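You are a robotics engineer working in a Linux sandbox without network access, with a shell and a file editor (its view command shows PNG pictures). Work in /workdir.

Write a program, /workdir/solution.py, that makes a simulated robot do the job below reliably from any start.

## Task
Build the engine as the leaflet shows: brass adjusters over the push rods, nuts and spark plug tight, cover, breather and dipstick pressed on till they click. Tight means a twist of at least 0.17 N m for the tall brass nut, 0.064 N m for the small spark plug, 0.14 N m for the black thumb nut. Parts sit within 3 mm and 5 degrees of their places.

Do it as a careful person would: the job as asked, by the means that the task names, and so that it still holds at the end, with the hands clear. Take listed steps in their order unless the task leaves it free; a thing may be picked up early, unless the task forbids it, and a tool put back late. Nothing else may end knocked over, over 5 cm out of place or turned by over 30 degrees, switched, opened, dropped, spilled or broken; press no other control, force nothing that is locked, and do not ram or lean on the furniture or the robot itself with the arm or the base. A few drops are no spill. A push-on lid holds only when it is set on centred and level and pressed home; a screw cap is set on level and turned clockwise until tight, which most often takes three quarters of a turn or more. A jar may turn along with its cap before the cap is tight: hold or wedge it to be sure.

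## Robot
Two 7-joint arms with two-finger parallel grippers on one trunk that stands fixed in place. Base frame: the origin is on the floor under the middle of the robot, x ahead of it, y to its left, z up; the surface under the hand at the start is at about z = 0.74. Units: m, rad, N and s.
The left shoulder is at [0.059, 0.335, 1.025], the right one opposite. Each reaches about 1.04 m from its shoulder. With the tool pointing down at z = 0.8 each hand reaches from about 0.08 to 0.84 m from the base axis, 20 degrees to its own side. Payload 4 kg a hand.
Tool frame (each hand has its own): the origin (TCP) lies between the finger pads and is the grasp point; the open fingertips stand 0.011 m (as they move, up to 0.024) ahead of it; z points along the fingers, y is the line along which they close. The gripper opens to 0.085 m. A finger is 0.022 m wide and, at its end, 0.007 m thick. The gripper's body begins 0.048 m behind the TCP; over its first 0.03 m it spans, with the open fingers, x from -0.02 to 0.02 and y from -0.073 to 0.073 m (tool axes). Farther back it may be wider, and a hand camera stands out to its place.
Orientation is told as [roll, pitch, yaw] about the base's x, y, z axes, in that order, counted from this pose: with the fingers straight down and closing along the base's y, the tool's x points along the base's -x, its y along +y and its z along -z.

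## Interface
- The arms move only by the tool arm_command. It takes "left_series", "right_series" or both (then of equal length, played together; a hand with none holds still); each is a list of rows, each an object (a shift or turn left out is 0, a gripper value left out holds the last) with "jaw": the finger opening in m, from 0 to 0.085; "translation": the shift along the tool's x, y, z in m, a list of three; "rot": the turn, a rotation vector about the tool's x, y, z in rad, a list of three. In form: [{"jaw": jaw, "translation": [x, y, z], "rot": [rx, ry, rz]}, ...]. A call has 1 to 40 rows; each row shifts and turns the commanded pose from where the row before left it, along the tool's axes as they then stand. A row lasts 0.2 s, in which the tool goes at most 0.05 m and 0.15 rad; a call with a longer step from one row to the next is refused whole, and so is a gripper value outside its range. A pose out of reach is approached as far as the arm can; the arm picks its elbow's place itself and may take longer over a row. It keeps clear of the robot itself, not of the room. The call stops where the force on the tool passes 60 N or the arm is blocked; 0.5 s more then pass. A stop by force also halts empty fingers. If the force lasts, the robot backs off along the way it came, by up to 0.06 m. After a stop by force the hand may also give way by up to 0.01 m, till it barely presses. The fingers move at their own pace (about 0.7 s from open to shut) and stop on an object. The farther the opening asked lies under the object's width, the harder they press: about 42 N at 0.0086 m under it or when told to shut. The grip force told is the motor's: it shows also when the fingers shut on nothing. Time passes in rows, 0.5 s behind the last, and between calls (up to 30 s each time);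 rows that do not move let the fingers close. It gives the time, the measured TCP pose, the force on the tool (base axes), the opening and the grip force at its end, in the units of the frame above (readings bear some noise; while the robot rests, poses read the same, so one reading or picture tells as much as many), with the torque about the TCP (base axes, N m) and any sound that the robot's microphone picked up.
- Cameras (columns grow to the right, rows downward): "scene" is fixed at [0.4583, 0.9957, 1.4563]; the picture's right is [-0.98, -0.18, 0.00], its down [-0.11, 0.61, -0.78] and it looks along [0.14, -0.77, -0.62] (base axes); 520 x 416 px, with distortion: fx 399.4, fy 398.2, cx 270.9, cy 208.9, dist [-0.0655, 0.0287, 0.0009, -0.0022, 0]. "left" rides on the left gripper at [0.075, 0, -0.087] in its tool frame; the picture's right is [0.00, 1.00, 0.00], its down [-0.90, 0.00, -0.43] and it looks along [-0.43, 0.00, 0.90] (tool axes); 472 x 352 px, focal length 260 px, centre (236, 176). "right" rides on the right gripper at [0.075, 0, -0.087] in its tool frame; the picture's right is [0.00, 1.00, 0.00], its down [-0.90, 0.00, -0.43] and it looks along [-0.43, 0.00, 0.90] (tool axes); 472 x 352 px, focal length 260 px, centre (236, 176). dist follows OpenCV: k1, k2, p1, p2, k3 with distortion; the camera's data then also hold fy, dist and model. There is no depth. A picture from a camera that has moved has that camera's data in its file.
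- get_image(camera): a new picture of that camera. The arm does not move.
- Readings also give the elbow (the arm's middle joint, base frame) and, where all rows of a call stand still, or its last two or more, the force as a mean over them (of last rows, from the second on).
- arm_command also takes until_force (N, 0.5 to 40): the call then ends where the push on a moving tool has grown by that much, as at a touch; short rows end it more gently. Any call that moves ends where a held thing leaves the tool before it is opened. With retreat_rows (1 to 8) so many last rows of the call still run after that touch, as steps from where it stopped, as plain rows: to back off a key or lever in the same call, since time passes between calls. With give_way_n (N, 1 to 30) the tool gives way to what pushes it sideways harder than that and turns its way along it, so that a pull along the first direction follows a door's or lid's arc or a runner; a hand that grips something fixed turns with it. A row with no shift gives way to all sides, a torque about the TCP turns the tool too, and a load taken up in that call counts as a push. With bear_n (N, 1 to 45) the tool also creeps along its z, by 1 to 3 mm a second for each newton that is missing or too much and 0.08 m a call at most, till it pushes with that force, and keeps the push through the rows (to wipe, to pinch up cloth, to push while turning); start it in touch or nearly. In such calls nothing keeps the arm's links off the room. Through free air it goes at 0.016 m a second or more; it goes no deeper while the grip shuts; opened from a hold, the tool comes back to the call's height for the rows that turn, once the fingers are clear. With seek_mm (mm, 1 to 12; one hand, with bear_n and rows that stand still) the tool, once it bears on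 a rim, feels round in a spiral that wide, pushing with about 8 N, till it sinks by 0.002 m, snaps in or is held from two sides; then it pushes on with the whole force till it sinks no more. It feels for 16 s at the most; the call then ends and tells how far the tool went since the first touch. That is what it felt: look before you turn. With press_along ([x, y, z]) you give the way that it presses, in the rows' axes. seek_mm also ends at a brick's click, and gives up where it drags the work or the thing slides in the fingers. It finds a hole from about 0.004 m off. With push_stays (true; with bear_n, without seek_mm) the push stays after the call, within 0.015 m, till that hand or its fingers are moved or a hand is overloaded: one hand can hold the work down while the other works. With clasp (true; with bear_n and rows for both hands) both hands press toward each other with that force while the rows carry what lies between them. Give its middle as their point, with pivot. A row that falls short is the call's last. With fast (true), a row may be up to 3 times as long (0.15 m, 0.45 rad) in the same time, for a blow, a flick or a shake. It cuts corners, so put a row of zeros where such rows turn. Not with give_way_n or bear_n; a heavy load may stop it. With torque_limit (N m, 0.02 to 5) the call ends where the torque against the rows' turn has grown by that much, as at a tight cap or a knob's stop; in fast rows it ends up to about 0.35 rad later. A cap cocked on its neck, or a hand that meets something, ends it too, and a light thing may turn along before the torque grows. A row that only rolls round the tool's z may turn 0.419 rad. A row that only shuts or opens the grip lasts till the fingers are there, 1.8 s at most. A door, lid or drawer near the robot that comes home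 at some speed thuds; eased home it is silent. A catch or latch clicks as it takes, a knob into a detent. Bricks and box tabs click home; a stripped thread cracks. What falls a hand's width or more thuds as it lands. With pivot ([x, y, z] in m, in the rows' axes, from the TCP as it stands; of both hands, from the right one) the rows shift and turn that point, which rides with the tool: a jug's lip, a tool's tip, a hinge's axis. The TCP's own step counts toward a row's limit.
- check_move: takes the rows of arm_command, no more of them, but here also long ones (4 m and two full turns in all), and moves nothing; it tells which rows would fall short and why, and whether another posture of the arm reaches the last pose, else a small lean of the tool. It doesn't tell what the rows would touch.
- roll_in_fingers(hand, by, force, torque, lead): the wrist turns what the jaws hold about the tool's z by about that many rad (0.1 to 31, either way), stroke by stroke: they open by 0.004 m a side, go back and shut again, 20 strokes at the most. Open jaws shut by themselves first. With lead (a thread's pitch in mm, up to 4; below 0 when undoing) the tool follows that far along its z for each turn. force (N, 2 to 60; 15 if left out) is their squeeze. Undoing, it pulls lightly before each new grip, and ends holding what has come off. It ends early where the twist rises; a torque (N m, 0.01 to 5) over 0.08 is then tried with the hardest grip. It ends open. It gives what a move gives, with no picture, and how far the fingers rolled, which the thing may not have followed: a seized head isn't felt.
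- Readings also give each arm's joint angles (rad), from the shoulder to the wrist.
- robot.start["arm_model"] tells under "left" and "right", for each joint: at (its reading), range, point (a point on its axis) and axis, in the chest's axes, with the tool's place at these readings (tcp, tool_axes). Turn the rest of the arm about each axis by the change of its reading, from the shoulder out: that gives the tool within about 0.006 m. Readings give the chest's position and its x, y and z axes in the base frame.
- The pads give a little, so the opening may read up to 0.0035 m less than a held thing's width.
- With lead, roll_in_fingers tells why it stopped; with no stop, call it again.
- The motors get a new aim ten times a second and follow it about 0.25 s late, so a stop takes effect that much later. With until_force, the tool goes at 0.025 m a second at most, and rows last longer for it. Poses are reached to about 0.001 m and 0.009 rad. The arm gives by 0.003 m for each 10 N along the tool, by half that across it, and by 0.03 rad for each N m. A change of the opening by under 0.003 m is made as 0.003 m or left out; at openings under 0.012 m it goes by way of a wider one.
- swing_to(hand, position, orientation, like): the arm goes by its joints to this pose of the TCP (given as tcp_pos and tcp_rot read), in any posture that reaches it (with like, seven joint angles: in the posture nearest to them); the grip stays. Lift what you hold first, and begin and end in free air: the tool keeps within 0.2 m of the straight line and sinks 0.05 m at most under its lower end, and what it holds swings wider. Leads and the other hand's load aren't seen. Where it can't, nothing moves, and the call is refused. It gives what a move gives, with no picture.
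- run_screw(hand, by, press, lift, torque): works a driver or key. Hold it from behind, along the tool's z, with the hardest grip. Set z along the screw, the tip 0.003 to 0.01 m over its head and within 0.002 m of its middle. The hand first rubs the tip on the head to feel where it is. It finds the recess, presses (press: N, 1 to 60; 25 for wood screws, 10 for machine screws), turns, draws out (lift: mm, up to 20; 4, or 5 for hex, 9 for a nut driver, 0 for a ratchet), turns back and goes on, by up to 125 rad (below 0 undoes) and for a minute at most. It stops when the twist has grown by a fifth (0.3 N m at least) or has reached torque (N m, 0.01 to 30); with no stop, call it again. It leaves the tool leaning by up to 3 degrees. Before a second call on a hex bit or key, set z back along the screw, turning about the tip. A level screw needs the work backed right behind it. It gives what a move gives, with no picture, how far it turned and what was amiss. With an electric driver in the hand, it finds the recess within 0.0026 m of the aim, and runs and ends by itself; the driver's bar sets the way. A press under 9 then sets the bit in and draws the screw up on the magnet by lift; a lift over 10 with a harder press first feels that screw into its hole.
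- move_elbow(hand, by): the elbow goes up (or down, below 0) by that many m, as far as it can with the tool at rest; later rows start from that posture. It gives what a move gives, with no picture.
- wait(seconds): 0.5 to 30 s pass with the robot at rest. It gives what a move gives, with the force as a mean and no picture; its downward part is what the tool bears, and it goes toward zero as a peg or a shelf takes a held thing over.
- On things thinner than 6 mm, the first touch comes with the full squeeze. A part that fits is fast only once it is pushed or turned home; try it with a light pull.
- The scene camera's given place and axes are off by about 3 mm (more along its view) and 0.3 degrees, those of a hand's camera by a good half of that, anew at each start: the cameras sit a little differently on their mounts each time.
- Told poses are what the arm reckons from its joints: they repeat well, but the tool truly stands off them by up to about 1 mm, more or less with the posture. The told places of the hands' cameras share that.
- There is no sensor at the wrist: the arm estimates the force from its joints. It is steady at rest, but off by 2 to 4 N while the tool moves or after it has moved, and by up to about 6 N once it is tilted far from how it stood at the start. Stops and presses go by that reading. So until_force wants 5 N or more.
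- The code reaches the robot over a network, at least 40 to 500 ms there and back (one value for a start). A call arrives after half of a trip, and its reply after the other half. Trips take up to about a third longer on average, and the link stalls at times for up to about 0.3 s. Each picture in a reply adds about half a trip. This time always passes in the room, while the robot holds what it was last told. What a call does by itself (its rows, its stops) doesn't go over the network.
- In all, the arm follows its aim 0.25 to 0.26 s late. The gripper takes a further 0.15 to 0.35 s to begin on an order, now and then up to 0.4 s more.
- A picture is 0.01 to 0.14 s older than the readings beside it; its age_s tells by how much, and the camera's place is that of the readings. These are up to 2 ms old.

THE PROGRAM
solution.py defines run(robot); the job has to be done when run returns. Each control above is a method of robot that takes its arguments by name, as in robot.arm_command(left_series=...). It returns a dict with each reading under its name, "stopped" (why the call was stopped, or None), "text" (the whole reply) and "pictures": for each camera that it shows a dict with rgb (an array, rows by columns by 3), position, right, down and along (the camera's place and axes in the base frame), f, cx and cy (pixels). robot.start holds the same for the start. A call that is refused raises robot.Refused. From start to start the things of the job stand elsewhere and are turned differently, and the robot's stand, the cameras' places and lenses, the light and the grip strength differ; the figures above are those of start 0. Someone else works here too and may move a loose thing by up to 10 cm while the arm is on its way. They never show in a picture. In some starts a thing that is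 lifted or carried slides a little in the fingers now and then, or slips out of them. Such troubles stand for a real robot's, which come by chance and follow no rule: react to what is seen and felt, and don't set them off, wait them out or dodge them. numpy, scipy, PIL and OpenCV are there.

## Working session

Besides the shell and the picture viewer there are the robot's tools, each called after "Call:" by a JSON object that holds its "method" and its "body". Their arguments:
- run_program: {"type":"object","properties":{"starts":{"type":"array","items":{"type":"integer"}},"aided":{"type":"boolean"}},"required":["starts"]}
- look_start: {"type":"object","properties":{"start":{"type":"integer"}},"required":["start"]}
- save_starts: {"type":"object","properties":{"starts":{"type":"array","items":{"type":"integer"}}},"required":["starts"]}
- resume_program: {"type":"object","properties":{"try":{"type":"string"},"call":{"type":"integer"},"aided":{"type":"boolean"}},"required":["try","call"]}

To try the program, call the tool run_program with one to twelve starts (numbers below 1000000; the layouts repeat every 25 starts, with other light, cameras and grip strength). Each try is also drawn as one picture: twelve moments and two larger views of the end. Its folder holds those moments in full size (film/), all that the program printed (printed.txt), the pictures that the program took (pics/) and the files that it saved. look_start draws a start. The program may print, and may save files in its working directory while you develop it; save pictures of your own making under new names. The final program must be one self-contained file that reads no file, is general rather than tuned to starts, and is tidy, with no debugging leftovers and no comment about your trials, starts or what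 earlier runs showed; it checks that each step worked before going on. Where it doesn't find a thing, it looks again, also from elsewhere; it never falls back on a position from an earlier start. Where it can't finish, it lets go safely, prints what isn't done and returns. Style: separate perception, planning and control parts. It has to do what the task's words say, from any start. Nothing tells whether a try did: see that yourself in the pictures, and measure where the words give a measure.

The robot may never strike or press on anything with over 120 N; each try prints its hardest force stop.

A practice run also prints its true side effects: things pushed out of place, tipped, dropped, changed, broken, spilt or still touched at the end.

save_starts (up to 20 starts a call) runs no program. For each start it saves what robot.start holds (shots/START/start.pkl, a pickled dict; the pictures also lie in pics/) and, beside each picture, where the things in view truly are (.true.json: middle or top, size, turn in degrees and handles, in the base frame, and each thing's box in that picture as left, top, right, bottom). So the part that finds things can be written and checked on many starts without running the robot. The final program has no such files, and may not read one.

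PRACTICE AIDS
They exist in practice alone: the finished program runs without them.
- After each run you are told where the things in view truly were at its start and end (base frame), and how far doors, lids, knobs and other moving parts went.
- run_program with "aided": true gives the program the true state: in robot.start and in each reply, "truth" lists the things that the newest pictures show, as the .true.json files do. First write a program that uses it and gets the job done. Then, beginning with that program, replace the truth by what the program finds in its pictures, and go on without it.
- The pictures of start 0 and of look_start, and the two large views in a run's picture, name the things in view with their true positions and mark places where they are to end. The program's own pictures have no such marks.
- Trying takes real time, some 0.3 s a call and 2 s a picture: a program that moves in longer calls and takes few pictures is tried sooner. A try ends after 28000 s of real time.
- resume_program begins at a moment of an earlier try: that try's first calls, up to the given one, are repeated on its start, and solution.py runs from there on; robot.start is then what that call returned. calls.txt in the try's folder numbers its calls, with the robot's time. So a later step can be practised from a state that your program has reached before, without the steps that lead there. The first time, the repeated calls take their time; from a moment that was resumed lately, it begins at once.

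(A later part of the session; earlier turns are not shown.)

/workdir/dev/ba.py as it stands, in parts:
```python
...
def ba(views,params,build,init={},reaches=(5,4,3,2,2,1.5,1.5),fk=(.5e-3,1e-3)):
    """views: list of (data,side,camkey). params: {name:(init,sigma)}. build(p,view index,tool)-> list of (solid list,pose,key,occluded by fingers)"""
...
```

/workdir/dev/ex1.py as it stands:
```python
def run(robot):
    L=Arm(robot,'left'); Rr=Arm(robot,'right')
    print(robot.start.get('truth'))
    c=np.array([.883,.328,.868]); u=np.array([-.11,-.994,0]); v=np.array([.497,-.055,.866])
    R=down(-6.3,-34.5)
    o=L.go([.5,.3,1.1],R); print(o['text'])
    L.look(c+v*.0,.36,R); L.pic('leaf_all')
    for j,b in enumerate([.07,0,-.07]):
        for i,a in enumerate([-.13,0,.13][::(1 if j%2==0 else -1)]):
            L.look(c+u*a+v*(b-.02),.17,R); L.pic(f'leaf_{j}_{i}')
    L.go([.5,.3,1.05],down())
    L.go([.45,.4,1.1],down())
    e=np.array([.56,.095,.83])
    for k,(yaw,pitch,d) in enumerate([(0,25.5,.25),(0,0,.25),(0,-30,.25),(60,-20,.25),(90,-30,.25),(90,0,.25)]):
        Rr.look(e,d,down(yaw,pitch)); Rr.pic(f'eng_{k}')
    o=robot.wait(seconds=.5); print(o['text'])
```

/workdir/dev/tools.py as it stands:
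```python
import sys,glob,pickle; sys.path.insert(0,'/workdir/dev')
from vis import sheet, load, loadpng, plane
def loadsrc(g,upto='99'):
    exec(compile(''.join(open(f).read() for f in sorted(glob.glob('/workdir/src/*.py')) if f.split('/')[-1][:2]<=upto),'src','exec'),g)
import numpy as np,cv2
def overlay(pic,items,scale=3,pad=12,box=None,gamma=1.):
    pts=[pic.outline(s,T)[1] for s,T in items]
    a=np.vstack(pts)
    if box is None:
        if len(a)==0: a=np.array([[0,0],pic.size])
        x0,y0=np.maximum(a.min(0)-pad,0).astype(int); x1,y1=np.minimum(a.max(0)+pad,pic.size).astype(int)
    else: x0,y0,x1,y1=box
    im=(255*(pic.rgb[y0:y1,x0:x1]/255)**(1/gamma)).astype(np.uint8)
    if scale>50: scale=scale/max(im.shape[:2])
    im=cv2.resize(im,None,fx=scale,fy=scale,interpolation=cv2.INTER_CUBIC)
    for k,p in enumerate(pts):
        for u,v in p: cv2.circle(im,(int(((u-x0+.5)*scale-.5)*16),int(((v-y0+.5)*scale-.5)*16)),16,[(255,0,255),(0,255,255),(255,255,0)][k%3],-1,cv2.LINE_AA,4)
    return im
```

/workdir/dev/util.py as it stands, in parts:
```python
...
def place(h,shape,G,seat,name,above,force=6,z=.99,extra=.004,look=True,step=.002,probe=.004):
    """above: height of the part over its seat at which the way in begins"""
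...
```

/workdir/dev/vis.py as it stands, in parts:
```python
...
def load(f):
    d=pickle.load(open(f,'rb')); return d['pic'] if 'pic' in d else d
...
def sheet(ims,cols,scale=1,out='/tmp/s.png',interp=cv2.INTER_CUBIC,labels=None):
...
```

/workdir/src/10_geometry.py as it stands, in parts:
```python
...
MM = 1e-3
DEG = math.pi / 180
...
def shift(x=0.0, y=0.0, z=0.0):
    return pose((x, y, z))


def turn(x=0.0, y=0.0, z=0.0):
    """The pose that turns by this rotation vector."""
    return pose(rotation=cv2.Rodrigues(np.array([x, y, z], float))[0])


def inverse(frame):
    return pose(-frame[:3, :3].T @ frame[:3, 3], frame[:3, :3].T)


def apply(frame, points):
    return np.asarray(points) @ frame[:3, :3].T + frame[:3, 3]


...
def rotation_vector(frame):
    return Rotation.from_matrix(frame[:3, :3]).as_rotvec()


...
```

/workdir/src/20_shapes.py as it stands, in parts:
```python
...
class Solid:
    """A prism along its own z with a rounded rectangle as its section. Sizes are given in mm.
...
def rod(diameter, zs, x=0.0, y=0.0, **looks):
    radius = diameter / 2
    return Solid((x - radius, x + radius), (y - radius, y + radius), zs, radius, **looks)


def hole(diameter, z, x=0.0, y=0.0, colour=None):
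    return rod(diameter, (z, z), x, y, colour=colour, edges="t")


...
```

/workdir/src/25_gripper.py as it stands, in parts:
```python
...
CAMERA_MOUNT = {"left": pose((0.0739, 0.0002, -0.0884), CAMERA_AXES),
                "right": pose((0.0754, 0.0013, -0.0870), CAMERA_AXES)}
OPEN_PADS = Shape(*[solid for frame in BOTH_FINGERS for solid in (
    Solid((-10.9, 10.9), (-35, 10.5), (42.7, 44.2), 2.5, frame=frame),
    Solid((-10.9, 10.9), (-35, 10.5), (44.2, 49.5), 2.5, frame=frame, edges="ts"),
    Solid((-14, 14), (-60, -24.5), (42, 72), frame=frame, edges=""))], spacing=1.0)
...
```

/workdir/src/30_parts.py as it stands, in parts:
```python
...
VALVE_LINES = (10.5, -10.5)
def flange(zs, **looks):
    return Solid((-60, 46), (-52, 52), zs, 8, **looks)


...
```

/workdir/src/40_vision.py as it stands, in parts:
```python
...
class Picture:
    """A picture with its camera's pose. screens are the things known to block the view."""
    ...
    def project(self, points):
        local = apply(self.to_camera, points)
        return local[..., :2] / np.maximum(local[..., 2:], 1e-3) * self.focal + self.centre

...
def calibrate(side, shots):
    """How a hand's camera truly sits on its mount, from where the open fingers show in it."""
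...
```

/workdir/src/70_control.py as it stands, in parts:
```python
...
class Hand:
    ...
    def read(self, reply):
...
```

View /tmp/s.png

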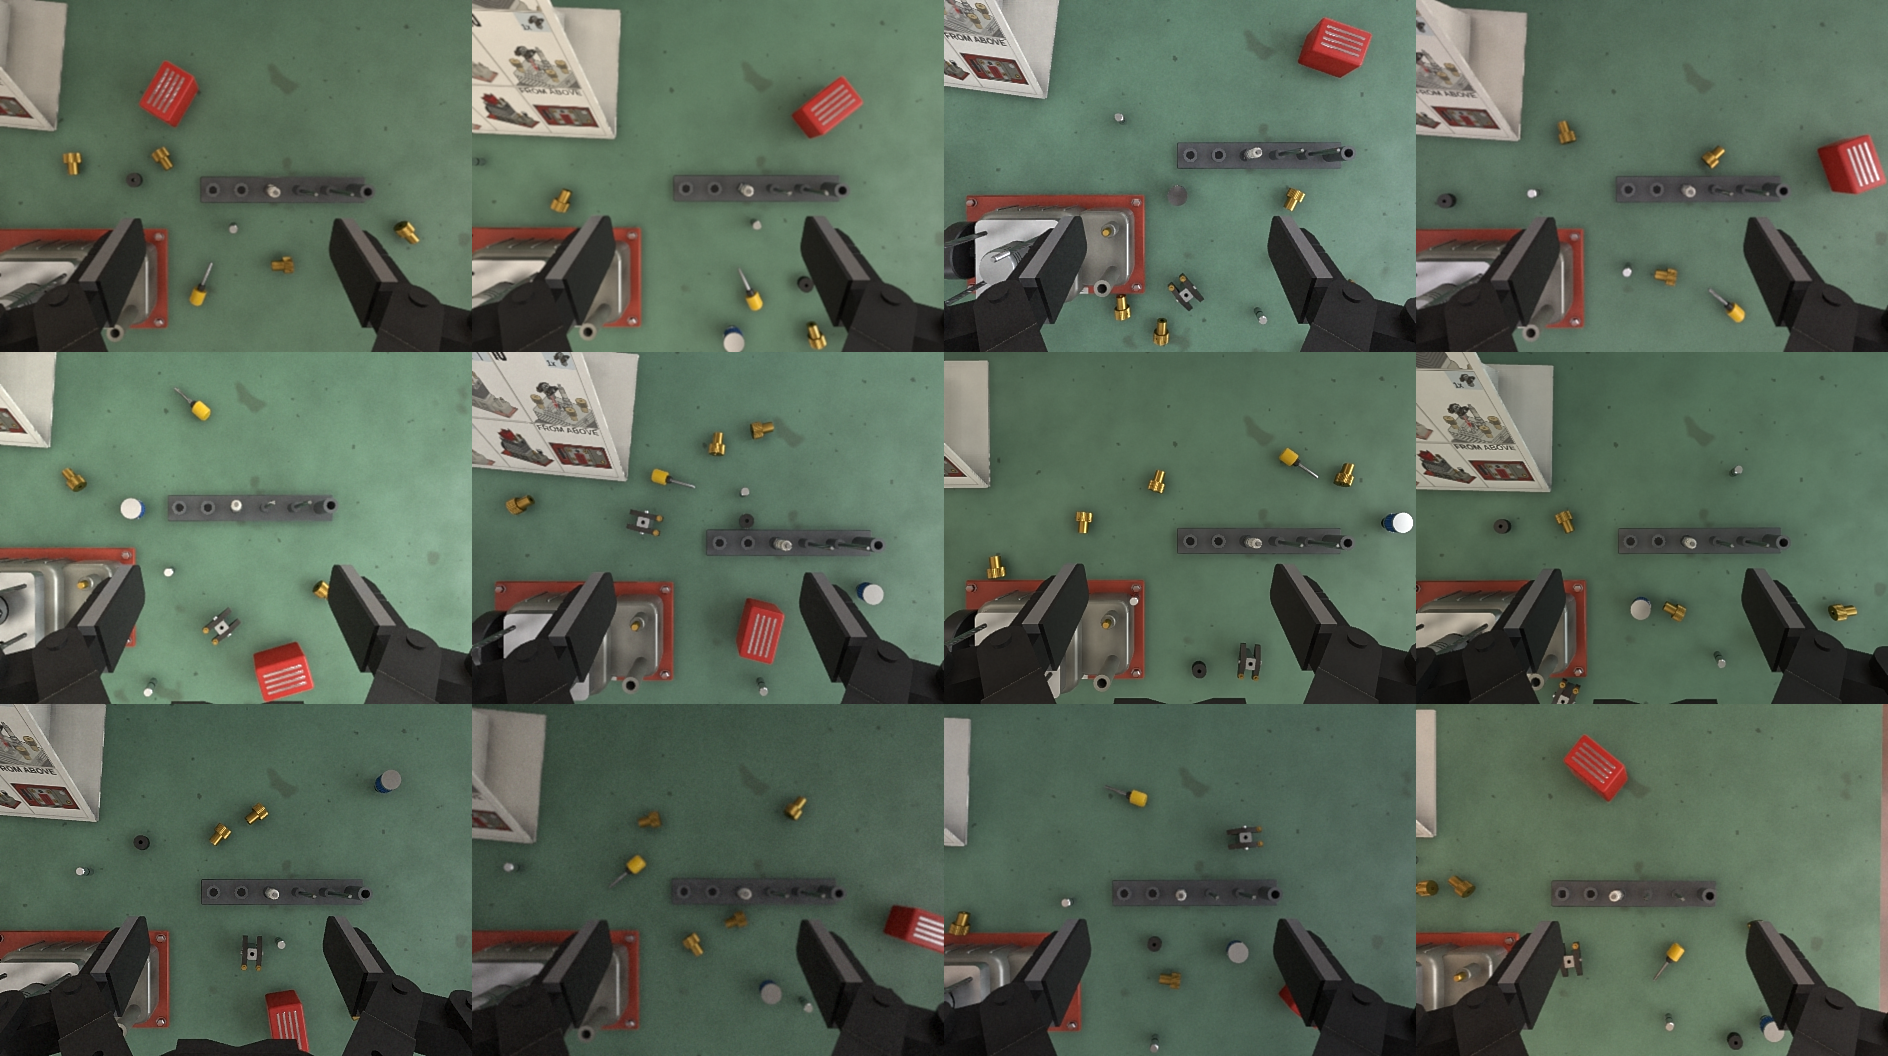

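```bash
cd /workdir && cat > /tmp/e.py <<'E'
import sys; sys.path.insert(0,'/workdir/dev')
from tools import *
loadsrc(globals())
np.set_printoptions(suppress=True,linewidth=200,precision=2)
for s in range(100,112):
    st,v=pickle.load(open(f'/workdir/runs/033_start{s}/survey.pkl','rb'))
    for side in('left','right'):
        M=[inverse(o['T'])@Picture(o['pic']).camera for o in v if o['side']==side]
        d=np.array([np.r_[m[:3,3]*1e3,rotation_vector(inverse(CAMERA_MOUNT[side])@m)*1e3] for m in M])
        C,sup=calibrate(side,[o['pic'] for o in v if o['side']==side])
        print(s,side[0],d.mean(0),d.std(0).max().round(2),'corr',C[:3,3]*1e3,rotation_vector(C)*1e3,round(sup,2),v[0]['pic']['f'])
E
python /tmp/e.py
```

```text
100 l [ 74.04   0.02 -88.52   0.01  -1.36  -0.19] 1.23 corr [ 0.28 -0.55 -1.62] [ 3.31 -0.12 -0.91] 0.7 260.3
100 r [ 75.4    1.36 -87.    -0.69  -1.1   -0.46] 0.83 corr [-1.91 -0.28  2.  ] [ 1.81 -1.56 -1.18] 0.66 260.3
101 l [ 73.95   0.06 -88.31  -0.01   0.09   0.89] 0.83 corr [0.01 0.73 1.59] [ 1.66 -0.07 -1.89] 0.71 260.3
101 r [ 75.31   1.62 -87.13   0.23   0.39   1.61] 0.67 corr [-0.89  0.98  3.45] [ 2.12 -3.68 -2.27] 0.66 260.3
102 l [ 73.84  -0.07 -88.52  -0.15   0.31  -1.51] 1.09 corr [ 0.19 -1.96 -0.14] [0.08 0.25 1.94] 0.69 260.3
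102 r [ 75.35   1.15 -87.23  -0.09   0.11  -1.78] 1.7 corr [0.09 0.26 0.48] [-0.87 -0.74  0.57] 0.74 260.3
103 l [ 73.85   0.09 -88.36   0.73  -1.4    0.01] 0.59 corr [-0.47 -0.59  3.86] [ 1.57 -2.15 -1.17] 0.73 260.3
103 r [ 75.48   1.36 -87.13  -0.07  -1.78  -0.59] 1.07 corr [-0.9   0.21  2.5 ] [ 0.75 -2.06 -0.76] 0.68 260.3
104 l [ 73.93  -0.17 -88.37  -1.8   -0.11  -0.07] 0.62 corr [-0.69 -2.51 -1.31] [-0.7  -1.77  1.93] 0.73 260.3
104 r [ 75.49   1.29 -87.14  -2.24   0.88   0.4 ] 0.61 corr [-1.5   2.11  1.64] [1.69 0.19 1.19] 0.72 260.3
105 l [ 73.94   0.07 -88.35   0.3   -0.44  -1.33] 0.62 corr [-0.01 -1.53  2.57] [ 0.35 -1.99 -2.31] 0.75 260.3
105 r [ 75.29   1.24 -87.04   0.31  -0.04  -0.41] 0.6 corr [-1.01 -1.21  1.78] [ 1.7  -1.64  0.38] 0.74 260.3
106 l [ 73.91   0.09 -88.31   0.62  -1.05   0.06] 1.08 corr [ 1.02 -0.28  3.44] [3.77 0.43 1.75] 0.66 260.3
106 r [ 75.51   1.33 -87.04   0.33  -1.    -0.66] 0.43 corr [-1.29  2.3   0.76] [-0.25  1.48 -0.22] 0.75 260.3
107 l [ 74.05   0.09 -88.5   -0.21   0.21   0.27] 1.26 corr [-1.13 -1.11 -2.02] [ 3.   -0.37 -0.7 ] 0.67 260.3
107 r [ 75.21   1.14 -87.12  -0.29   0.53   0.7 ] 0.88 corr [-1.98 -0.37 -2.94] [ 0.17 -0.42  1.62] 0.74 260.3
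108 l [ 73.83   0.01 -88.42   0.15   2.43  -1.09] 1.25 corr [-1.28 -1.9   5.4 ] [ 2.83 -1.15 -0.7 ] 0.69 260.3
108 r [ 75.45   1.07 -87.24  -0.24   3.09  -0.68] 0.95 corr [-1.55  1.12 -5.39] [-0.64  0.    0.46] 0.76 260.3
109 l [ 73.9    0.03 -88.36  -0.42   0.55   1.3 ] 0.68 corr [-1.35 -1.93  2.92] [-0.34  1.1  -0.23] 0.73 260.3
109 r [ 75.44   1.42 -87.11  -0.64   0.33   1.92] 0.8 corr [0.46 0.84 2.42] [ 1.51 -1.12  0.29] 0.62 260.3
110 l [ 73.96  -0.01 -88.45  -0.2    0.93   0.61] 0.65 corr [ 0.35 -0.44  1.18] [0.12 0.74 2.04] 0.72 260.3
110 r [ 75.38   1.27 -87.05  -0.67   0.69  -0.01] 0.79 corr [-2.12  1.1   1.37] [ 0.65 -1.37  0.79] 0.75 260.3
111 l [ 73.89   0.01 -88.25  -0.28  -0.95   2.08] 0.79 corr [ 0.47 -1.32 -0.86] [ 2.52 -1.28  0.21] 0.64 260.3
111 r [ 75.39   1.24 -86.95   0.61   0.01   1.77] 1.04 corr [-2.3   0.07  1.22] [ 1.23 -2.93 -1.62] 0.73 260.3
```

```bash
cd /workdir && for d in 004_start0 008_start0 009_start0 018_start25 020_start25 022_start25 024_start25 026_start25 027_start25 029_start25 031_start25 032_start25; do echo $d: $(cd runs/$d; ls *.pkl | sed 's/.pkl//'); done
cat > /tmp/e.py <<'E'
import sys; sys.path.insert(0,'/workdir/dev')
from tools import *
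loadsrc(globals())
def crop(f,c,r=.03,n=230):
    p=Picture(load(f'/workdir/runs/{f}.pkl')); u,v=p.project(np.array(c)); s=r*p.focal/np.linalg.norm(p.eye-c)
    M=np.array([[n/2/s,0,n/2-u*n/2/s],[0,n/2/s,n/2-v*n/2/s]]); return cv2.warpAffine((255*(p.rgb/255)**.75).astype(np.uint8),M,(n,n),flags=cv2.INTER_CUBIC)
import os
ims=[]
for pat,c,r in (('026_start25/rocker_*',(.574,-.331,.756),.04),('027_start25/thumb_*',(.715,.002,.747),.022),('029_start25/breather_*',(.414,-.179,.754),.03),('031_start25/dip_*',(.561,-.1,.749),.045),('032_start25/coveron_*',(.56,.1,.92),.08)):
    fs=sorted(glob.glob('/workdir/runs/'+pat+'.pkl'))[:5]
    row=[crop(f[14:-4],c,r) for f in fs]; ims+=row+[np.zeros((230,230,3),np.uint8)]*(5-len(row))
sheet(ims,5)
E
python /tmp/e.py
```

```text
004_start0: barrel_0 barrel_1 breather_0 breather_1 cover dip_0 eng_0 eng_1 eng_2 eng_3 eng_4 follower_0 gask_0 gask_1 head_0 head_1 nut_0 nut_1 rack_0 rack_1 rocker_0 rocker_1
008_start0: barrel_0 barrel_1 gask2_0 gask_0 gask_1 grip_0 grip_1 grip_2 grip_3 grip_4 head_0 head_1 head_2 head_3 own_0 own_1 own_2 own_3 own_4
009_start0: fol0 fol1 fold0 folh0 folh1 folo0
018_start25: barrel barrelh copper copperh finned headh stack_0 stack_1 stack_2 stack_3 stack_4 stack_5
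020_start25: nut nutfree nuth nuth2 nuton nutup
022_start25: plug
024_start25: plugh plugon
026_start25: rocker_0 rocker_1 rocker_2 rocker_3 rocker_4 rod0 rod0h rod1 rod1h
027_start25: rocker rockerd rockerh rockerh0 thumb thumb_1 thumb_2
029_start25: breather breather_0 breather_1 breather_2 breather_3 breather_4 breather_5 breatherh
031_start25: cover0 coverh dip_0 dip_1 dip_2
032_start25: coveron_0 coveron_1 coveron_2 coveron_3 coveron_4 dip
```

View /tmp/s.png

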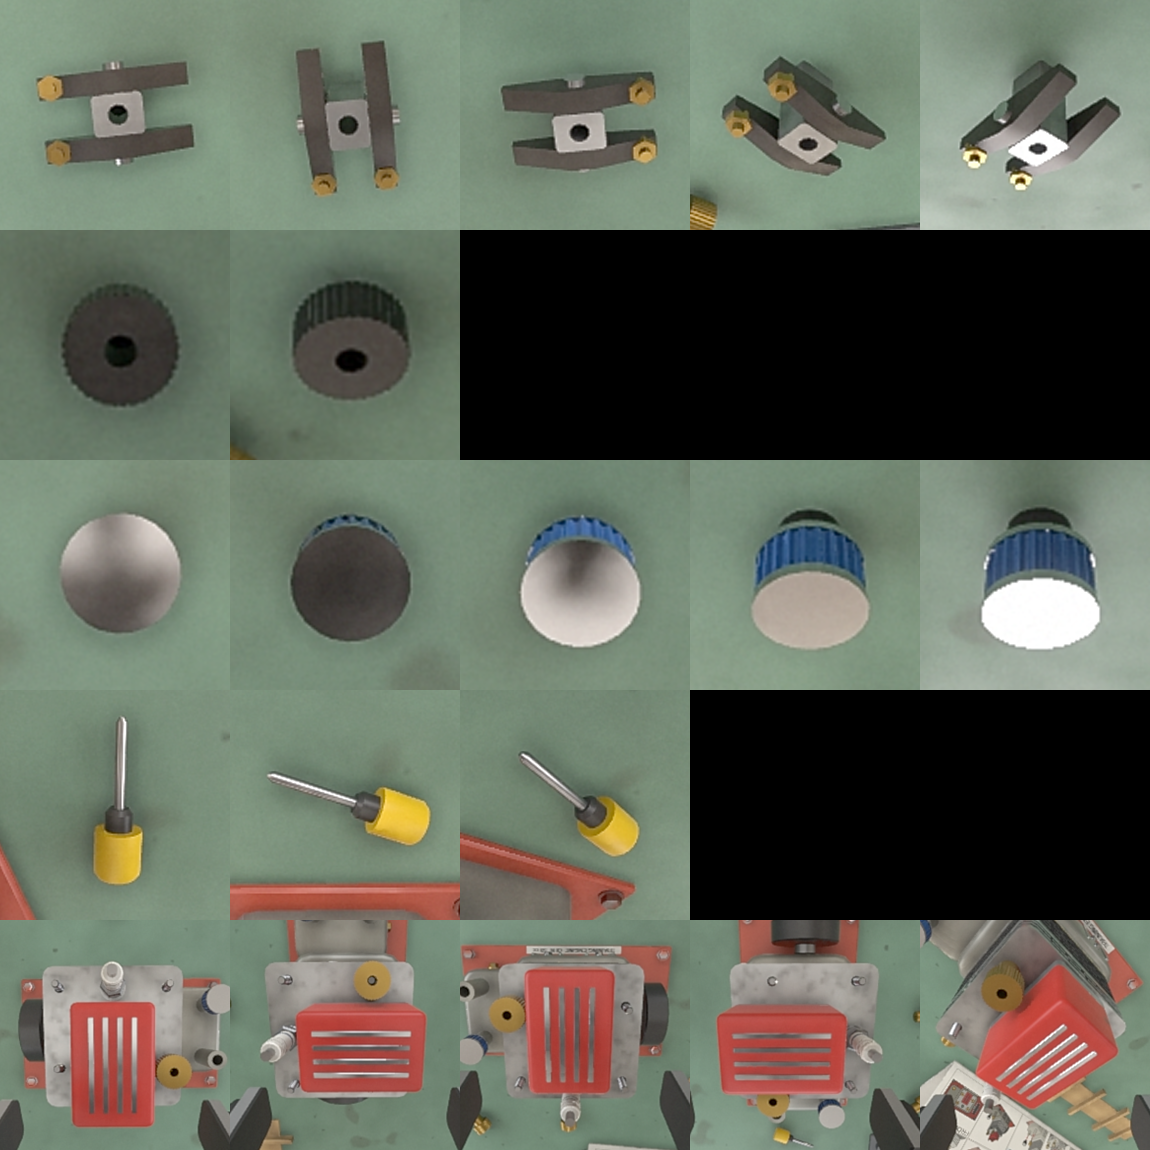

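```bash
cd /workdir && cat > dev/crop.py <<'E'
import sys; sys.path.insert(0,'/workdir/dev')
from tools import *
loadsrc(globals())
def crop(f,c,r=.03,n=230):
    p=Picture(load(f'/workdir/runs/{f}.pkl')) if isinstance(f,str) else f; u,v=p.project(np.array(c)); s=r*p.focal/np.linalg.norm(p.eye-c)
    M=np.array([[n/2/s,0,n/2-u*n/2/s],[0,n/2/s,n/2-v*n/2/s]]); return cv2.warpAffine((255*(p.rgb/255)**.75).astype(np.uint8),M,(n,n),flags=cv2.INTER_CUBIC)
E
cat > /tmp/e.py <<'E'
exec(open('/workdir/dev/crop.py').read())
def held(f,r=.04,z=.02):
    d=pickle.load(open(f'/workdir/runs/{f}.pkl','rb')); return crop(f,apply(d['T'],[0,0,z]),r,300)
ims=[crop('020_start25/nut',(.588,-.218,.751),.028,300),held('020_start25/nuth2'),held('024_start25/plugh',.05),held('026_start25/rod0h',.06,.04),held('009_start0/folh0'),
crop('009_start0/fol0',(.645,-.145,.754),.025,300),crop('022_start25/plug',(.7,-.199,.78),.05,300),crop('026_start25/rod0',(.7,-.241,.79),.07,300),held('027_start25/rockerh'),held('029_start25/breatherh'),
crop('004_start0/rack_0',(.7,-.22,.76),.15,300),crop('004_start0/rack_1',(.7,-.22,.76),.15,300),crop('008_start0/head_1',(.385,.512,.77),.08,300),crop('008_start0/head_2',(.385,.512,.77),.08,300),crop('018_start25/stack_0',(.56,.1,.87),.11,300)]
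sheet(ims,5)
E
python /tmp/e.py
```

```text
(no output)
```

View /tmp/s.png

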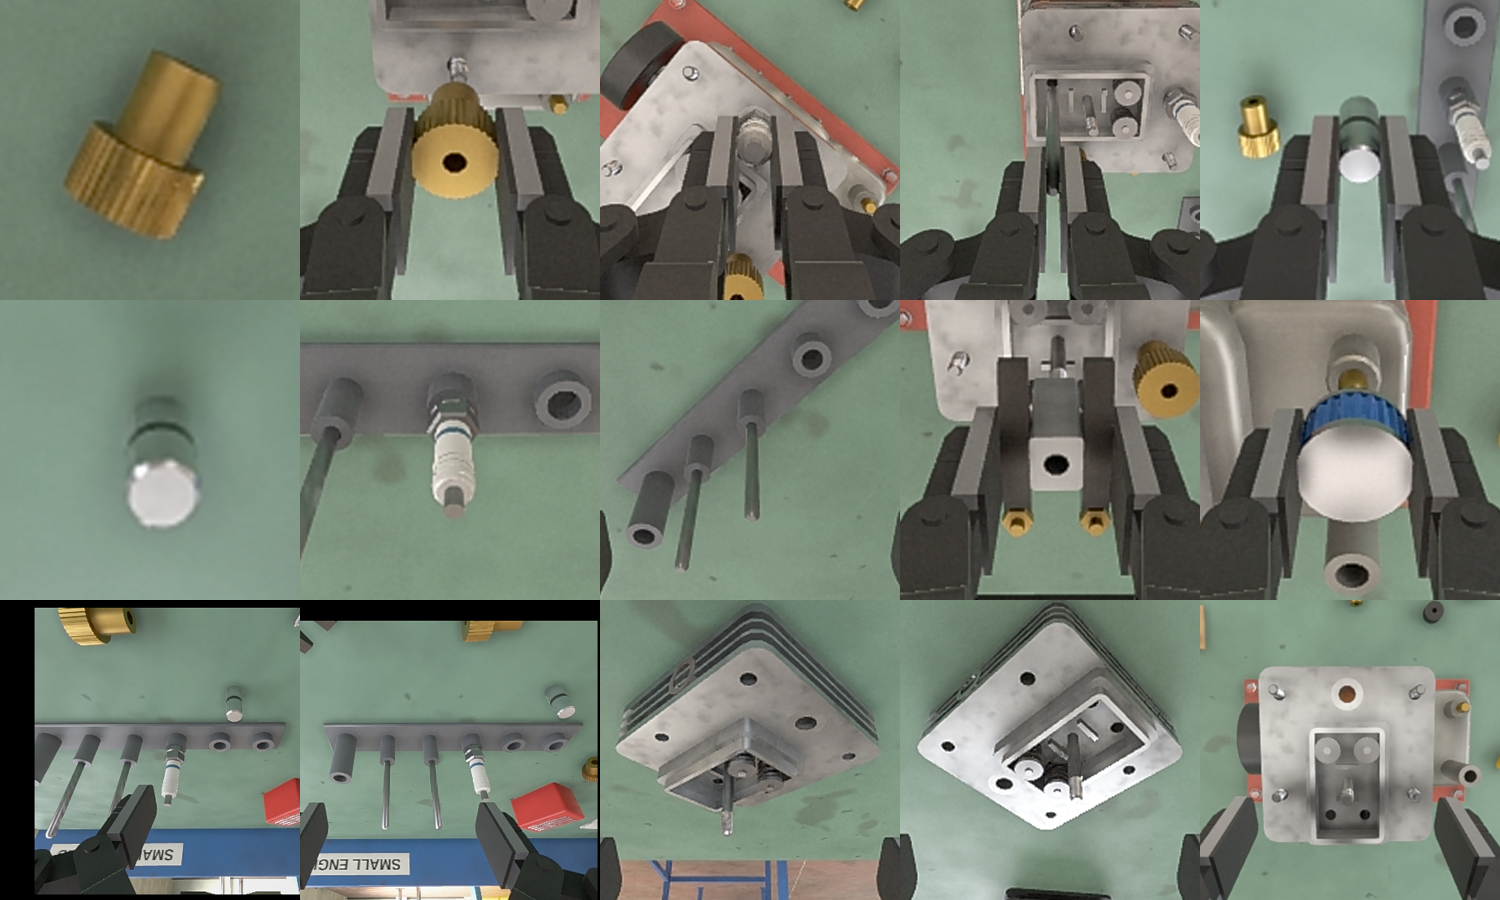

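```bash
cd /workdir && cat > dev/meas.py <<'E'
exec(open('/workdir/dev/ba.py').read())
def V(pat):
    out=[]
    for f in sorted(sum((glob.glob('/workdir/runs/'+p+'.pkl') for p in pat.split()),[])):
        d=pickle.load(open(f,'rb')); m=inverse(d['T'])@Picture(d['pic']).camera
        side='left' if m[1,3]<.0006 else 'right'
        if d['w']>.08 and np.linalg.norm(m[:3,3]-[.075,0,-.087])<.005: out.append((d['pic'],side,side+f.split('_start')[1].split('/')[0]))
    return out
def measure(pat,params,solids,place,reaches=(4,3,2,1.5,1.5)):
    views=V(pat); init={}
    for c in {v[2] for v in views}:
        vs=[v for v in views if v[2]==c]; C,_=calibrate(vs[0][1],[v[0] for v in vs]); init[c]=np.r_[C[:3,3]*1e3,rotation_vector(C)*1e3]
    def build(p,i,tool): return [(solids(p),place(p),'a',True),(list(OPEN_PADS.solids),tool,'p',False)]
    import io,contextlib
    b=io.StringIO()
    with contextlib.redirect_stdout(b): P,out=ba(views,params,build,init,reaches)
    print(len(views),b.getvalue().split('\n')[0])
    return [overlay(p,it[:1],scale=240,gamma=1.3,pad=6) for p,it in out][:6]
def at(p,**k): return shift(p['x']*MM,p['y']*MM,.74+p.get('z',0)*MM)@turn(z=p.get('a',0)*DEG)
E
cat > /tmp/e.py <<'E'
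exec(open('/workdir/dev/meas.py').read())
ims=[]
def add(r): ims.extend(r+[np.zeros((240,240,3),np.uint8)]*(6-len(r)))
add(measure('026_start25/rocker_* 027_start25/rocker 027_start25/rockerd',dict(x=(574,2),y=(-331,2),a=(36,3),px=(8,1),py=(6.6,1),h=(32,1),d=(6.2,.5),x0=(-25,1),x1=(23.5,1),y0=(7,1),y1=(14,1),z1=(27,2),z0=(22,2),ax=(-21,1),az=(30,2),ad=(7.5,1)),
 lambda p:[Solid((-p['px'],p['px']),(-p['py'],p['py']),(0,p['h']),1.5,edges='t'),hole(p['d'],p['h']),*[Solid((p['x0'],p['x1']),sorted((s*p['y0'],s*p['y1'])),(p['z0'],p['z1']),edges='t') for s in(1,-1)],*[rod(p['ad'],(p['z1'],p['az']),p['ax'],y,edges='t') for y in VALVE_LINES]],at))
add(measure('027_start25/thumb*',dict(x=(715,2),y=(2,2),d=(21.5,1),h=(14,.3),e=(5.5,1)),lambda p:[rod(p['d'],(0,p['h'])),hole(p['e'],p['h'])],at))
add(measure('029_start25/breather*',dict(x=(414,2),y=(-179,2),d=(28.5,1),h=(29,.5),e=(27,1),n=(16,2),z=(0,.01),z0=(8,2),z1=(11,2),z2=(26,1)),lambda p:[rod(p['n'],(0,p['z0']),edges='bs'),rod(p['d'],(p['z0'],p['z1']),edges='b'),rod(p['e'],(p['z1'],p['z2']),edges='bs'),rod(p['d'],(p['z2'],p['h']),edges='t')],at))
add(measure('031_start25/dip_* 032_start25/dip',dict(x=(561,3),y=(-99.6,3),a=(-20.4,5),t=(8,4),z=(7,2),b=(4,1),l=(35,3),c=(11,1),l2=(44,3),k=(18.5,1),L=(65,2)),lambda p:[rod(p['b'],(0,p['l']),edges='bs'),rod(p['c'],(p['l'],p['l2']),edges='s'),rod(p['k'],(p['l2'],p['L']))],lambda p:at(p)@turn(y=(-90+p['t'])*DEG)@shift(z=-.0325),(6,5,4,3,2,1.5,1.5)))
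add(measure('032_start25/coveron*',dict(x=(548,2),y=(100,2),a=(0,1),z=(173,.01),X=(36,1),Y=(24,1),h=(44,1),r=(23,1),c=(4,.01),X2=(35,1),Y2=(23,1)),lambda p:[Solid((-p['X'],p['X']),(-p['Y'],p['Y']),(0,p['h']-2),4,edges='tbs'),*[Solid((-27,27),(y-1.5,y+1.5),(p['h'],p['h']),edges='t') for y in np.array([-1.5,-.5,.5,1.5])*p['r']/3]],at))
sheet(ims,6)
E
python /tmp/e.py
```

```text
6 x=573.81(0.22) y=-331.12(0.23) a=36.43(0.15) px=8.12(0.07) py=6.64(0.06) h=32.48(0.37) d=5.90(0.15) x0=-25.03(0.17) x1=23.98(0.20) y0=6.75(0.06) y1=14.39(0.07) z1=27.00(0.41) z0=22.00(2.00) ax=-20.50(0.12) az=30.41(0.39) ad=7.81(0.12)
3 x=714.15(0.33) y=1.80(0.31) d=21.67(0.12) h=14.07(0.27) e=5.85(0.22)
7 x=413.87(0.21) y=-178.94(0.20) d=28.72(0.09) h=29.27(0.25) e=27.92(0.15) n=17.35(0.54) z=0.00(0.01) z0=7.81(0.40) z1=10.76(0.32) z2=26.00(1.00)
4 x=560.43(0.33) y=-100.00(0.39) a=-22.63(0.24) t=1.38(0.45) z=8.50(0.74) b=1.86(0.15) l=35.00(3.00) c=10.93(0.26) l2=43.79(0.32) k=19.29(0.16) L=62.80(0.43)
5 x=546.57(0.23) y=99.33(0.23) a=-0.04(0.12) z=173.00(0.01) X=35.43(0.08) Y=23.59(0.06) h=45.31(0.28) r=23.97(0.07) c=4.00(0.01) X2=35.00(1.00) Y2=23.00(1.00)
```

View /tmp/s.png

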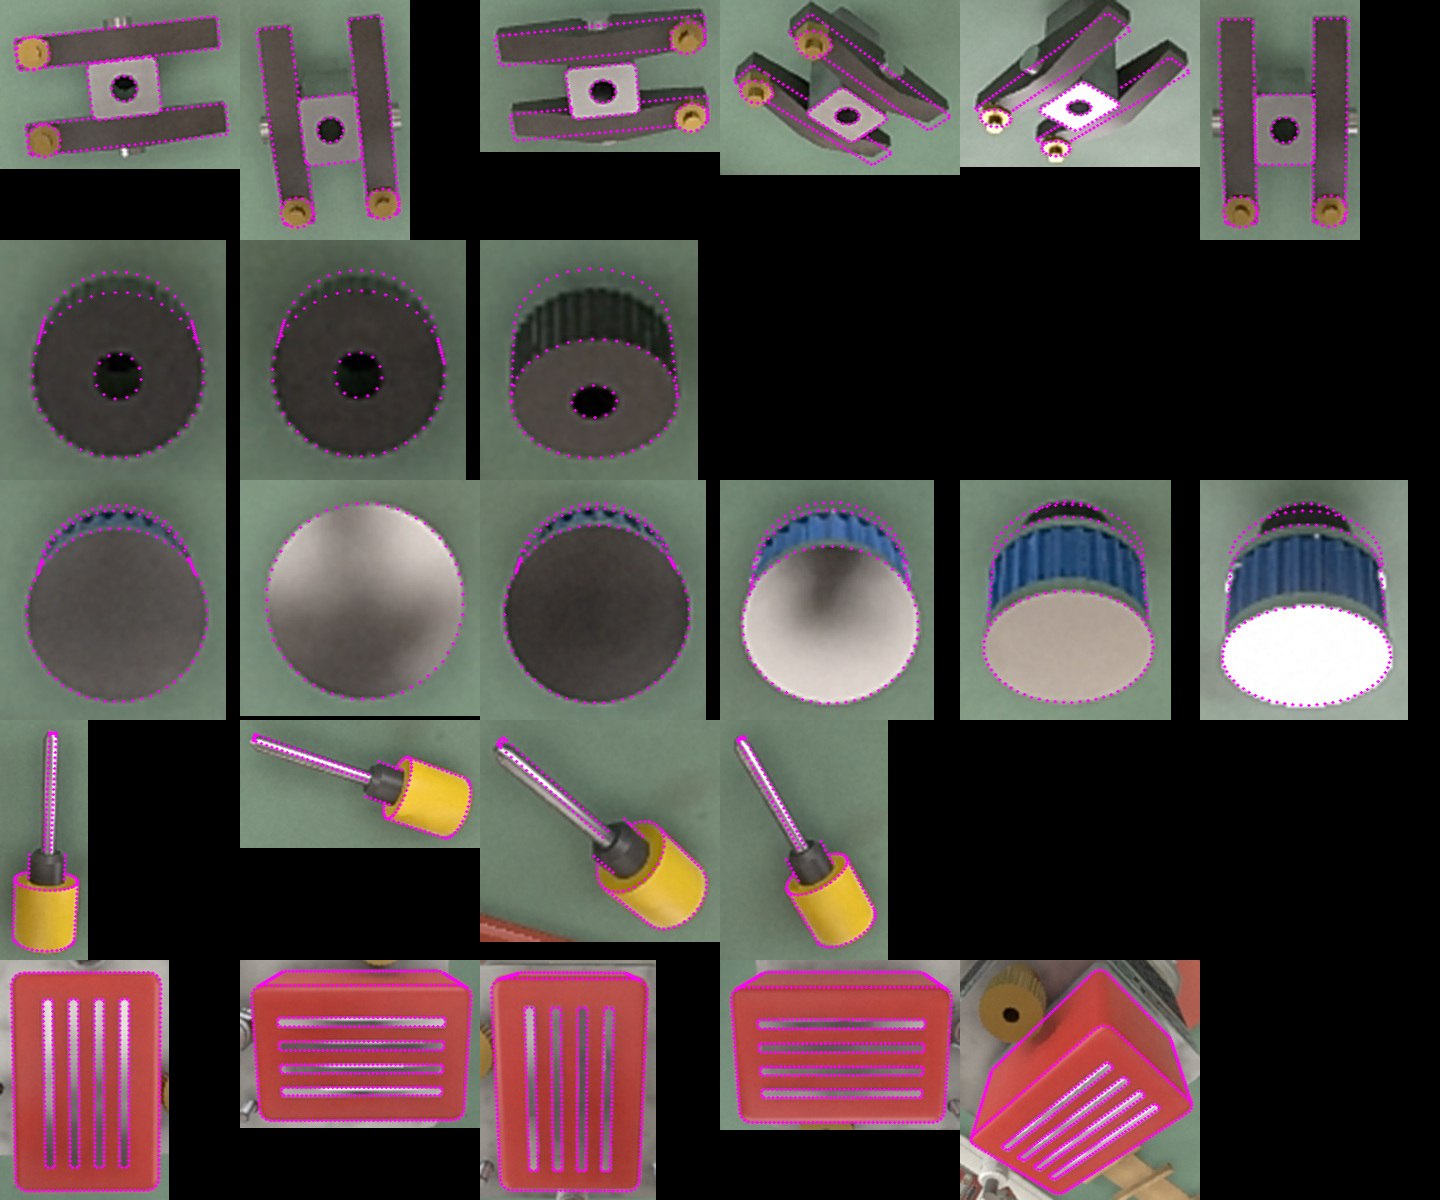

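```bash
cd /workdir && cat > /tmp/e.py <<'E'
exec(open('/workdir/dev/meas.py').read())
ims=[]
def add(r): ims.extend(r+[np.zeros((240,240,3),np.uint8)]*(6-len(r)))
add(measure('020_start25/nut 004_start0/nut_* 004_start0/follower_0 009_start0/fol0',dict(x=(588,2),y=(-217.5,2),a=(-86,4),z=(11,.01),t=(0,3),d=(14,1),D=(22,1),l=(17,2),L=(30,.01)),lambda p:[rod(p['d'],(0,p['l'])),rod(p['D'],(p['l'],p['L']))],lambda p:at(p)@turn(y=(-90+p['t'])*DEG)@shift(z=-.015),(5,4,3,2,1.5,1.5)))
add(measure('022_start25/plug 004_start0/rack_* 026_start25/rod0 009_start0/fol0 009_start0/folo0',dict(x=(700,2),y=(-199,2),z=(7,.01),H=(17,1),h0=(12,2),h1=(21,2),d=(12,1),l=(57,2),t=(6,1),L=(66,1)),lambda p:[rod(p['H'],(p['h0'],p['h1']),edges='ts'),rod(p['d'],(p['h1'],p['l']),edges='ts'),rod(p['t'],(p['l'],p['L']),edges='ts')],at))
add(measure('004_start0/rack_* 026_start25/rod0 022_start25/plug 009_start0/fol0 009_start0/folo0',dict(x=(700,2),y=(-220,2),a=(0,1),w=(18,2),l0=(125,3),l1=(125,3),h=(5,1),d0=(17,2),h0=(15,3),e0=(11,1),d1=(11,2),h1=(30,3),d2=(16,2),h2=(48,4),e2=(10,1),r=(5.7,1),R=(97,2)),
 lambda p:[Solid((-p['w'],p['w']),(-p['l0'],p['l1']),(0,p['h']),edges='t'),*[s for y in(105,63) for s in(rod(p['d0'],(p['h'],p['h0']),0,y,edges='t'),hole(p['e0'],p['h0'],0,y))],*[s for y in(-21,-63) for s in(rod(p['d1'],(p['h'],p['h1']),0,y,edges='ts'),rod(p['r'],(p['h1'],p['R']),0,y,edges='ts'))],rod(p['d2'],(p['h'],p['h2']),0,-105,edges='ts'),hole(p['e2'],p['h2'],0,-105)],at,(8,6,5,4,3,2,1.5,1.5)))
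add(measure('004_start0/follower_0 009_start0/fol0 009_start0/folo0 004_start0/rack_* 022_start25/plug',dict(x=(645,2),y=(-145,2),d=(11.8,1),h=(28,.3),g0=(10.5,2),g1=(13,2),e=(10,1),t=(10.5,1)),lambda p:[rod(p['e'],(0,p['g0']),edges='bs'),rod(p['d'],(p['g0'],p['g1']),edges='tb'),rod(p['d'],(p['g1'],p['h']-1),edges='s'),rod(p['t'],(p['h']-1,p['h']),edges='t')],at))
add(measure('018_start25/stack_*',dict(x=(570,2),y=(100,2),a=(0,1),z=(139,1),h=(26,.01),sd=(6.5,.5),px=(30,1),pd=(9.5,1),pr=(18,1),x0=(-55,1),x1=(11,1),w=(21,1),H=(42,1),t=(2.5,.5),rx=(-43,1),ry=(10.5,1),rd=(6.5,1),fz=(26,3),vd=(15,1),vz=(40,4),vx=(0,1),vy=(11,1),sx=(-22,1),st=(69,1)),
 lambda p:[flange((0,p['h']),edges='t'),hole(p['pd'],p['h'],p['px']),hole(p['pr'],p['h'],p['px']),Solid((p['x0'],p['x1']),(-p['w'],p['w']),(p['H'],p['H']),3,edges='t'),Solid((p['x0']+p['t'],p['x1']-p['t']),(p['t']-p['w'],p['w']-p['t']),(p['H'],p['H']),1,edges='t'),*[s for k in(1,-1) for s in(hole(p['rd'],p['fz'],p['rx'],k*p['ry']),hole(p['vd'],p['vz'],p['vx'],k*p['vy']))],rod(5.5,(p['h'],p['st']),p['sx'],edges='ts')],at))
sheet(ims,6)
E
python /tmp/e.py
```

```text
Traceback (most recent call last):
  File "/tmp/e.py", line 4, in <module>
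    add(measure('020_start25/nut 004_start0/nut_* 004_start0/follower_0 009_start0/fol0',dict(x=(588,2),y=(-217.5,2),a=(-86,4),z=(11,.01),t=(0,3),d=(14,1),D=(22,1),l=(17,2),L=(30,.01)),lambda p:[rod(p['d'],(0,p['l'])),rod(p['D'],(p['l'],p['L']))],lambda p:at(p)@turn(y=(-90+p['t'])*DEG)@shift(z=-.015),(5,4,3,2,1.5,1.5)))
        ~~~~~~~^^^^^^^^^^^^^^^^^^^^^^^^^^^^^^^^^^^^^^^^^^^^^^^^^^^^^^^^^^^^^^^^^^^^^^^^^^^^^^^^^^^^^^^^^^^^^^^^^^^^^^^^^^^^^^^^^^^^^^^^^^^^^^^^^^^^^^^^^^^^^^^^^^^^^^^^^^^^^^^^^^^^^^^^^^^^^^^^^^^^^^^^^^^^^^^^^^^^^^^^^^^^^^^^^^^^^^^^^^^^^^^^^^^^^^^^^^^^^^^^^^^^^^^^^^^^^^^^^^^^^^^^^^^^^^^^^^^^^^^^^^^^^^^^^^^^^^^^^^^^^^^^^
  File "<string>", line 10, in measure
  File "<string>", line 5, in V
KeyError: 'T'
```

View /tmp/s.png

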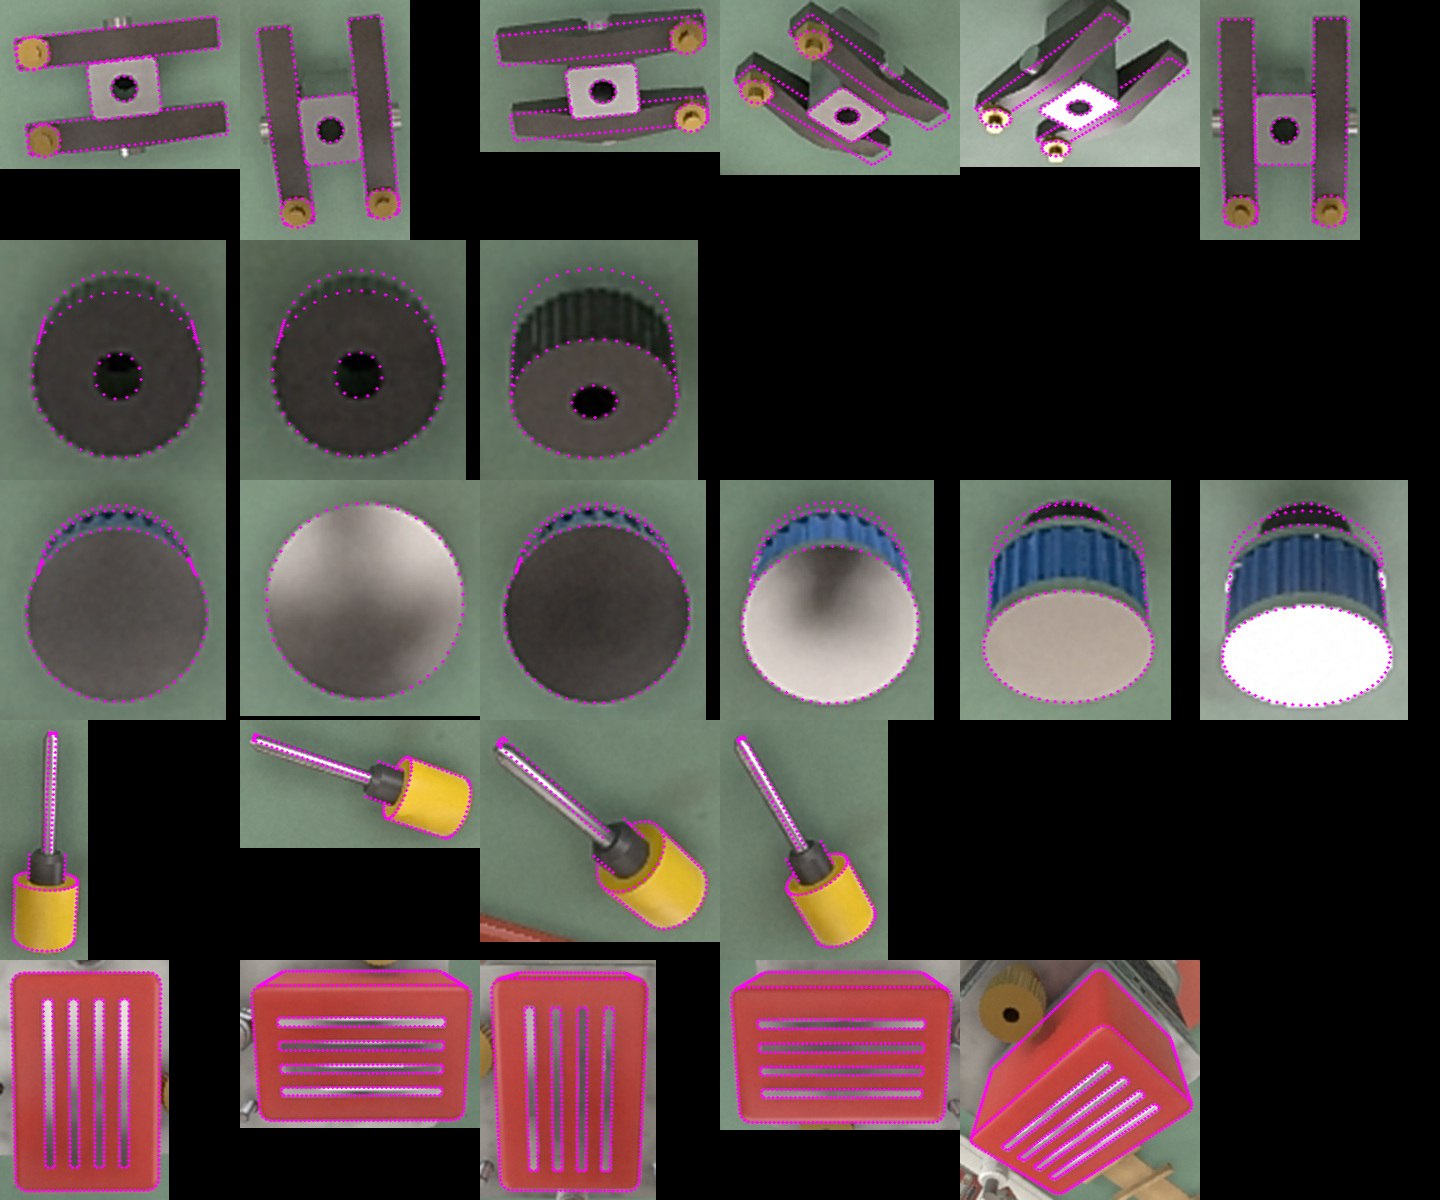

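```bash
cd /workdir && python -c "
import pickle
d=pickle.load(open('runs/004_start0/nut_0.pkl','rb')); print({k:(type(v).__name__ if k!='o' else list(v)[:30]) for k,v in d.items()})
d=pickle.load(open('runs/009_start0/fol0.pkl','rb')); print(list(d))
"; grep -n "rack\|nut\|follower" dev/ex1.py dev/ex2.py | cut -c1-260
```

```text
{'pic': 'dict', 'p': 'ndarray', 'R': 'ndarray', 'w': 'float', 'truth': 'NoneType'}
['pic', 'T', 'w', 'truth', 'o']
dev/ex2.py:19:    for name,t in [('nut',[.588,-.218,.751]),('rocker',[.574,-.331,.756]),('dip',[.56,-.1,.75]),('breather',[.414,-.179,.754]),('follower',[.645,-.145,.754])]:
dev/ex2.py:20:        for k,(yaw,pitch,d) in enumerate([(-180,0,.16),(-90,-25,.16)] if name in('nut','rocker','breather') else [(-90,0,.2)]):
dev/ex2.py:26:        Rr.look(t,.2,down(0,-30)); Rr.pic(f'rack_{k}')
```

```bash
cd /workdir && sed -i "s/m=inverse(d\['T'\])@Picture/m=inverse(d['T'] if 'T' in d else pose(d['p'],d['R']))@Picture/" dev/meas.py && python /tmp/e.py
```

```text
5 x=588.33(0.28) y=-218.44(0.33) a=-85.22(0.62) z=11.00(0.01) t=-3.26(0.71) d=14.53(0.21) D=21.37(0.32) l=17.15(0.30) L=30.00(0.01)
5 x=699.98(0.42) y=-199.14(0.29) z=7.00(0.01) H=17.05(0.27) h0=12.00(2.00) h1=21.08(0.72) d=12.44(0.14) l=56.87(0.43) t=5.75(0.22) L=65.53(0.42)
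5 x=699.96(0.25) y=-220.22(0.24) a=0.11(0.10) w=20.24(0.04) l0=124.38(0.25) l1=123.57(0.18) h=3.27(0.28) d0=12.34(0.12) h0=13.80(0.28) e0=12.29(0.12) d1=14.48(0.09) h1=32.71(0.28) d2=19.91(0.11) h2=50.83(0.28) e2=11.53(0.23) r=5.67(0.07) R=96.00(0.35)
5 x=644.78(0.30) y=-144.98(0.32) d=11.48(0.25) h=27.85(0.23) g0=11.92(0.39) g1=14.73(0.37) e=10.64(0.28) t=10.69(0.20)
6 x=569.16(0.21) y=99.40(0.21) a=0.23(0.09) z=139.19(0.23) h=26.00(0.01) sd=6.50(0.50) px=29.89(0.08) pd=9.56(0.13) pr=18.98(0.16) x0=-54.60(0.10) x1=12.52(0.12) w=20.52(0.05) H=40.82(0.16) t=2.68(0.06) rx=-42.96(0.09) ry=10.58(0.09) rd=6.07(0.12) fz=26.06(0.22) vd=14.89(0.16) vz=40.81(0.20) vx=0.05(0.12) vy=10.82(0.09) sx=-22.27(0.08) st=68.52(0.30)
```

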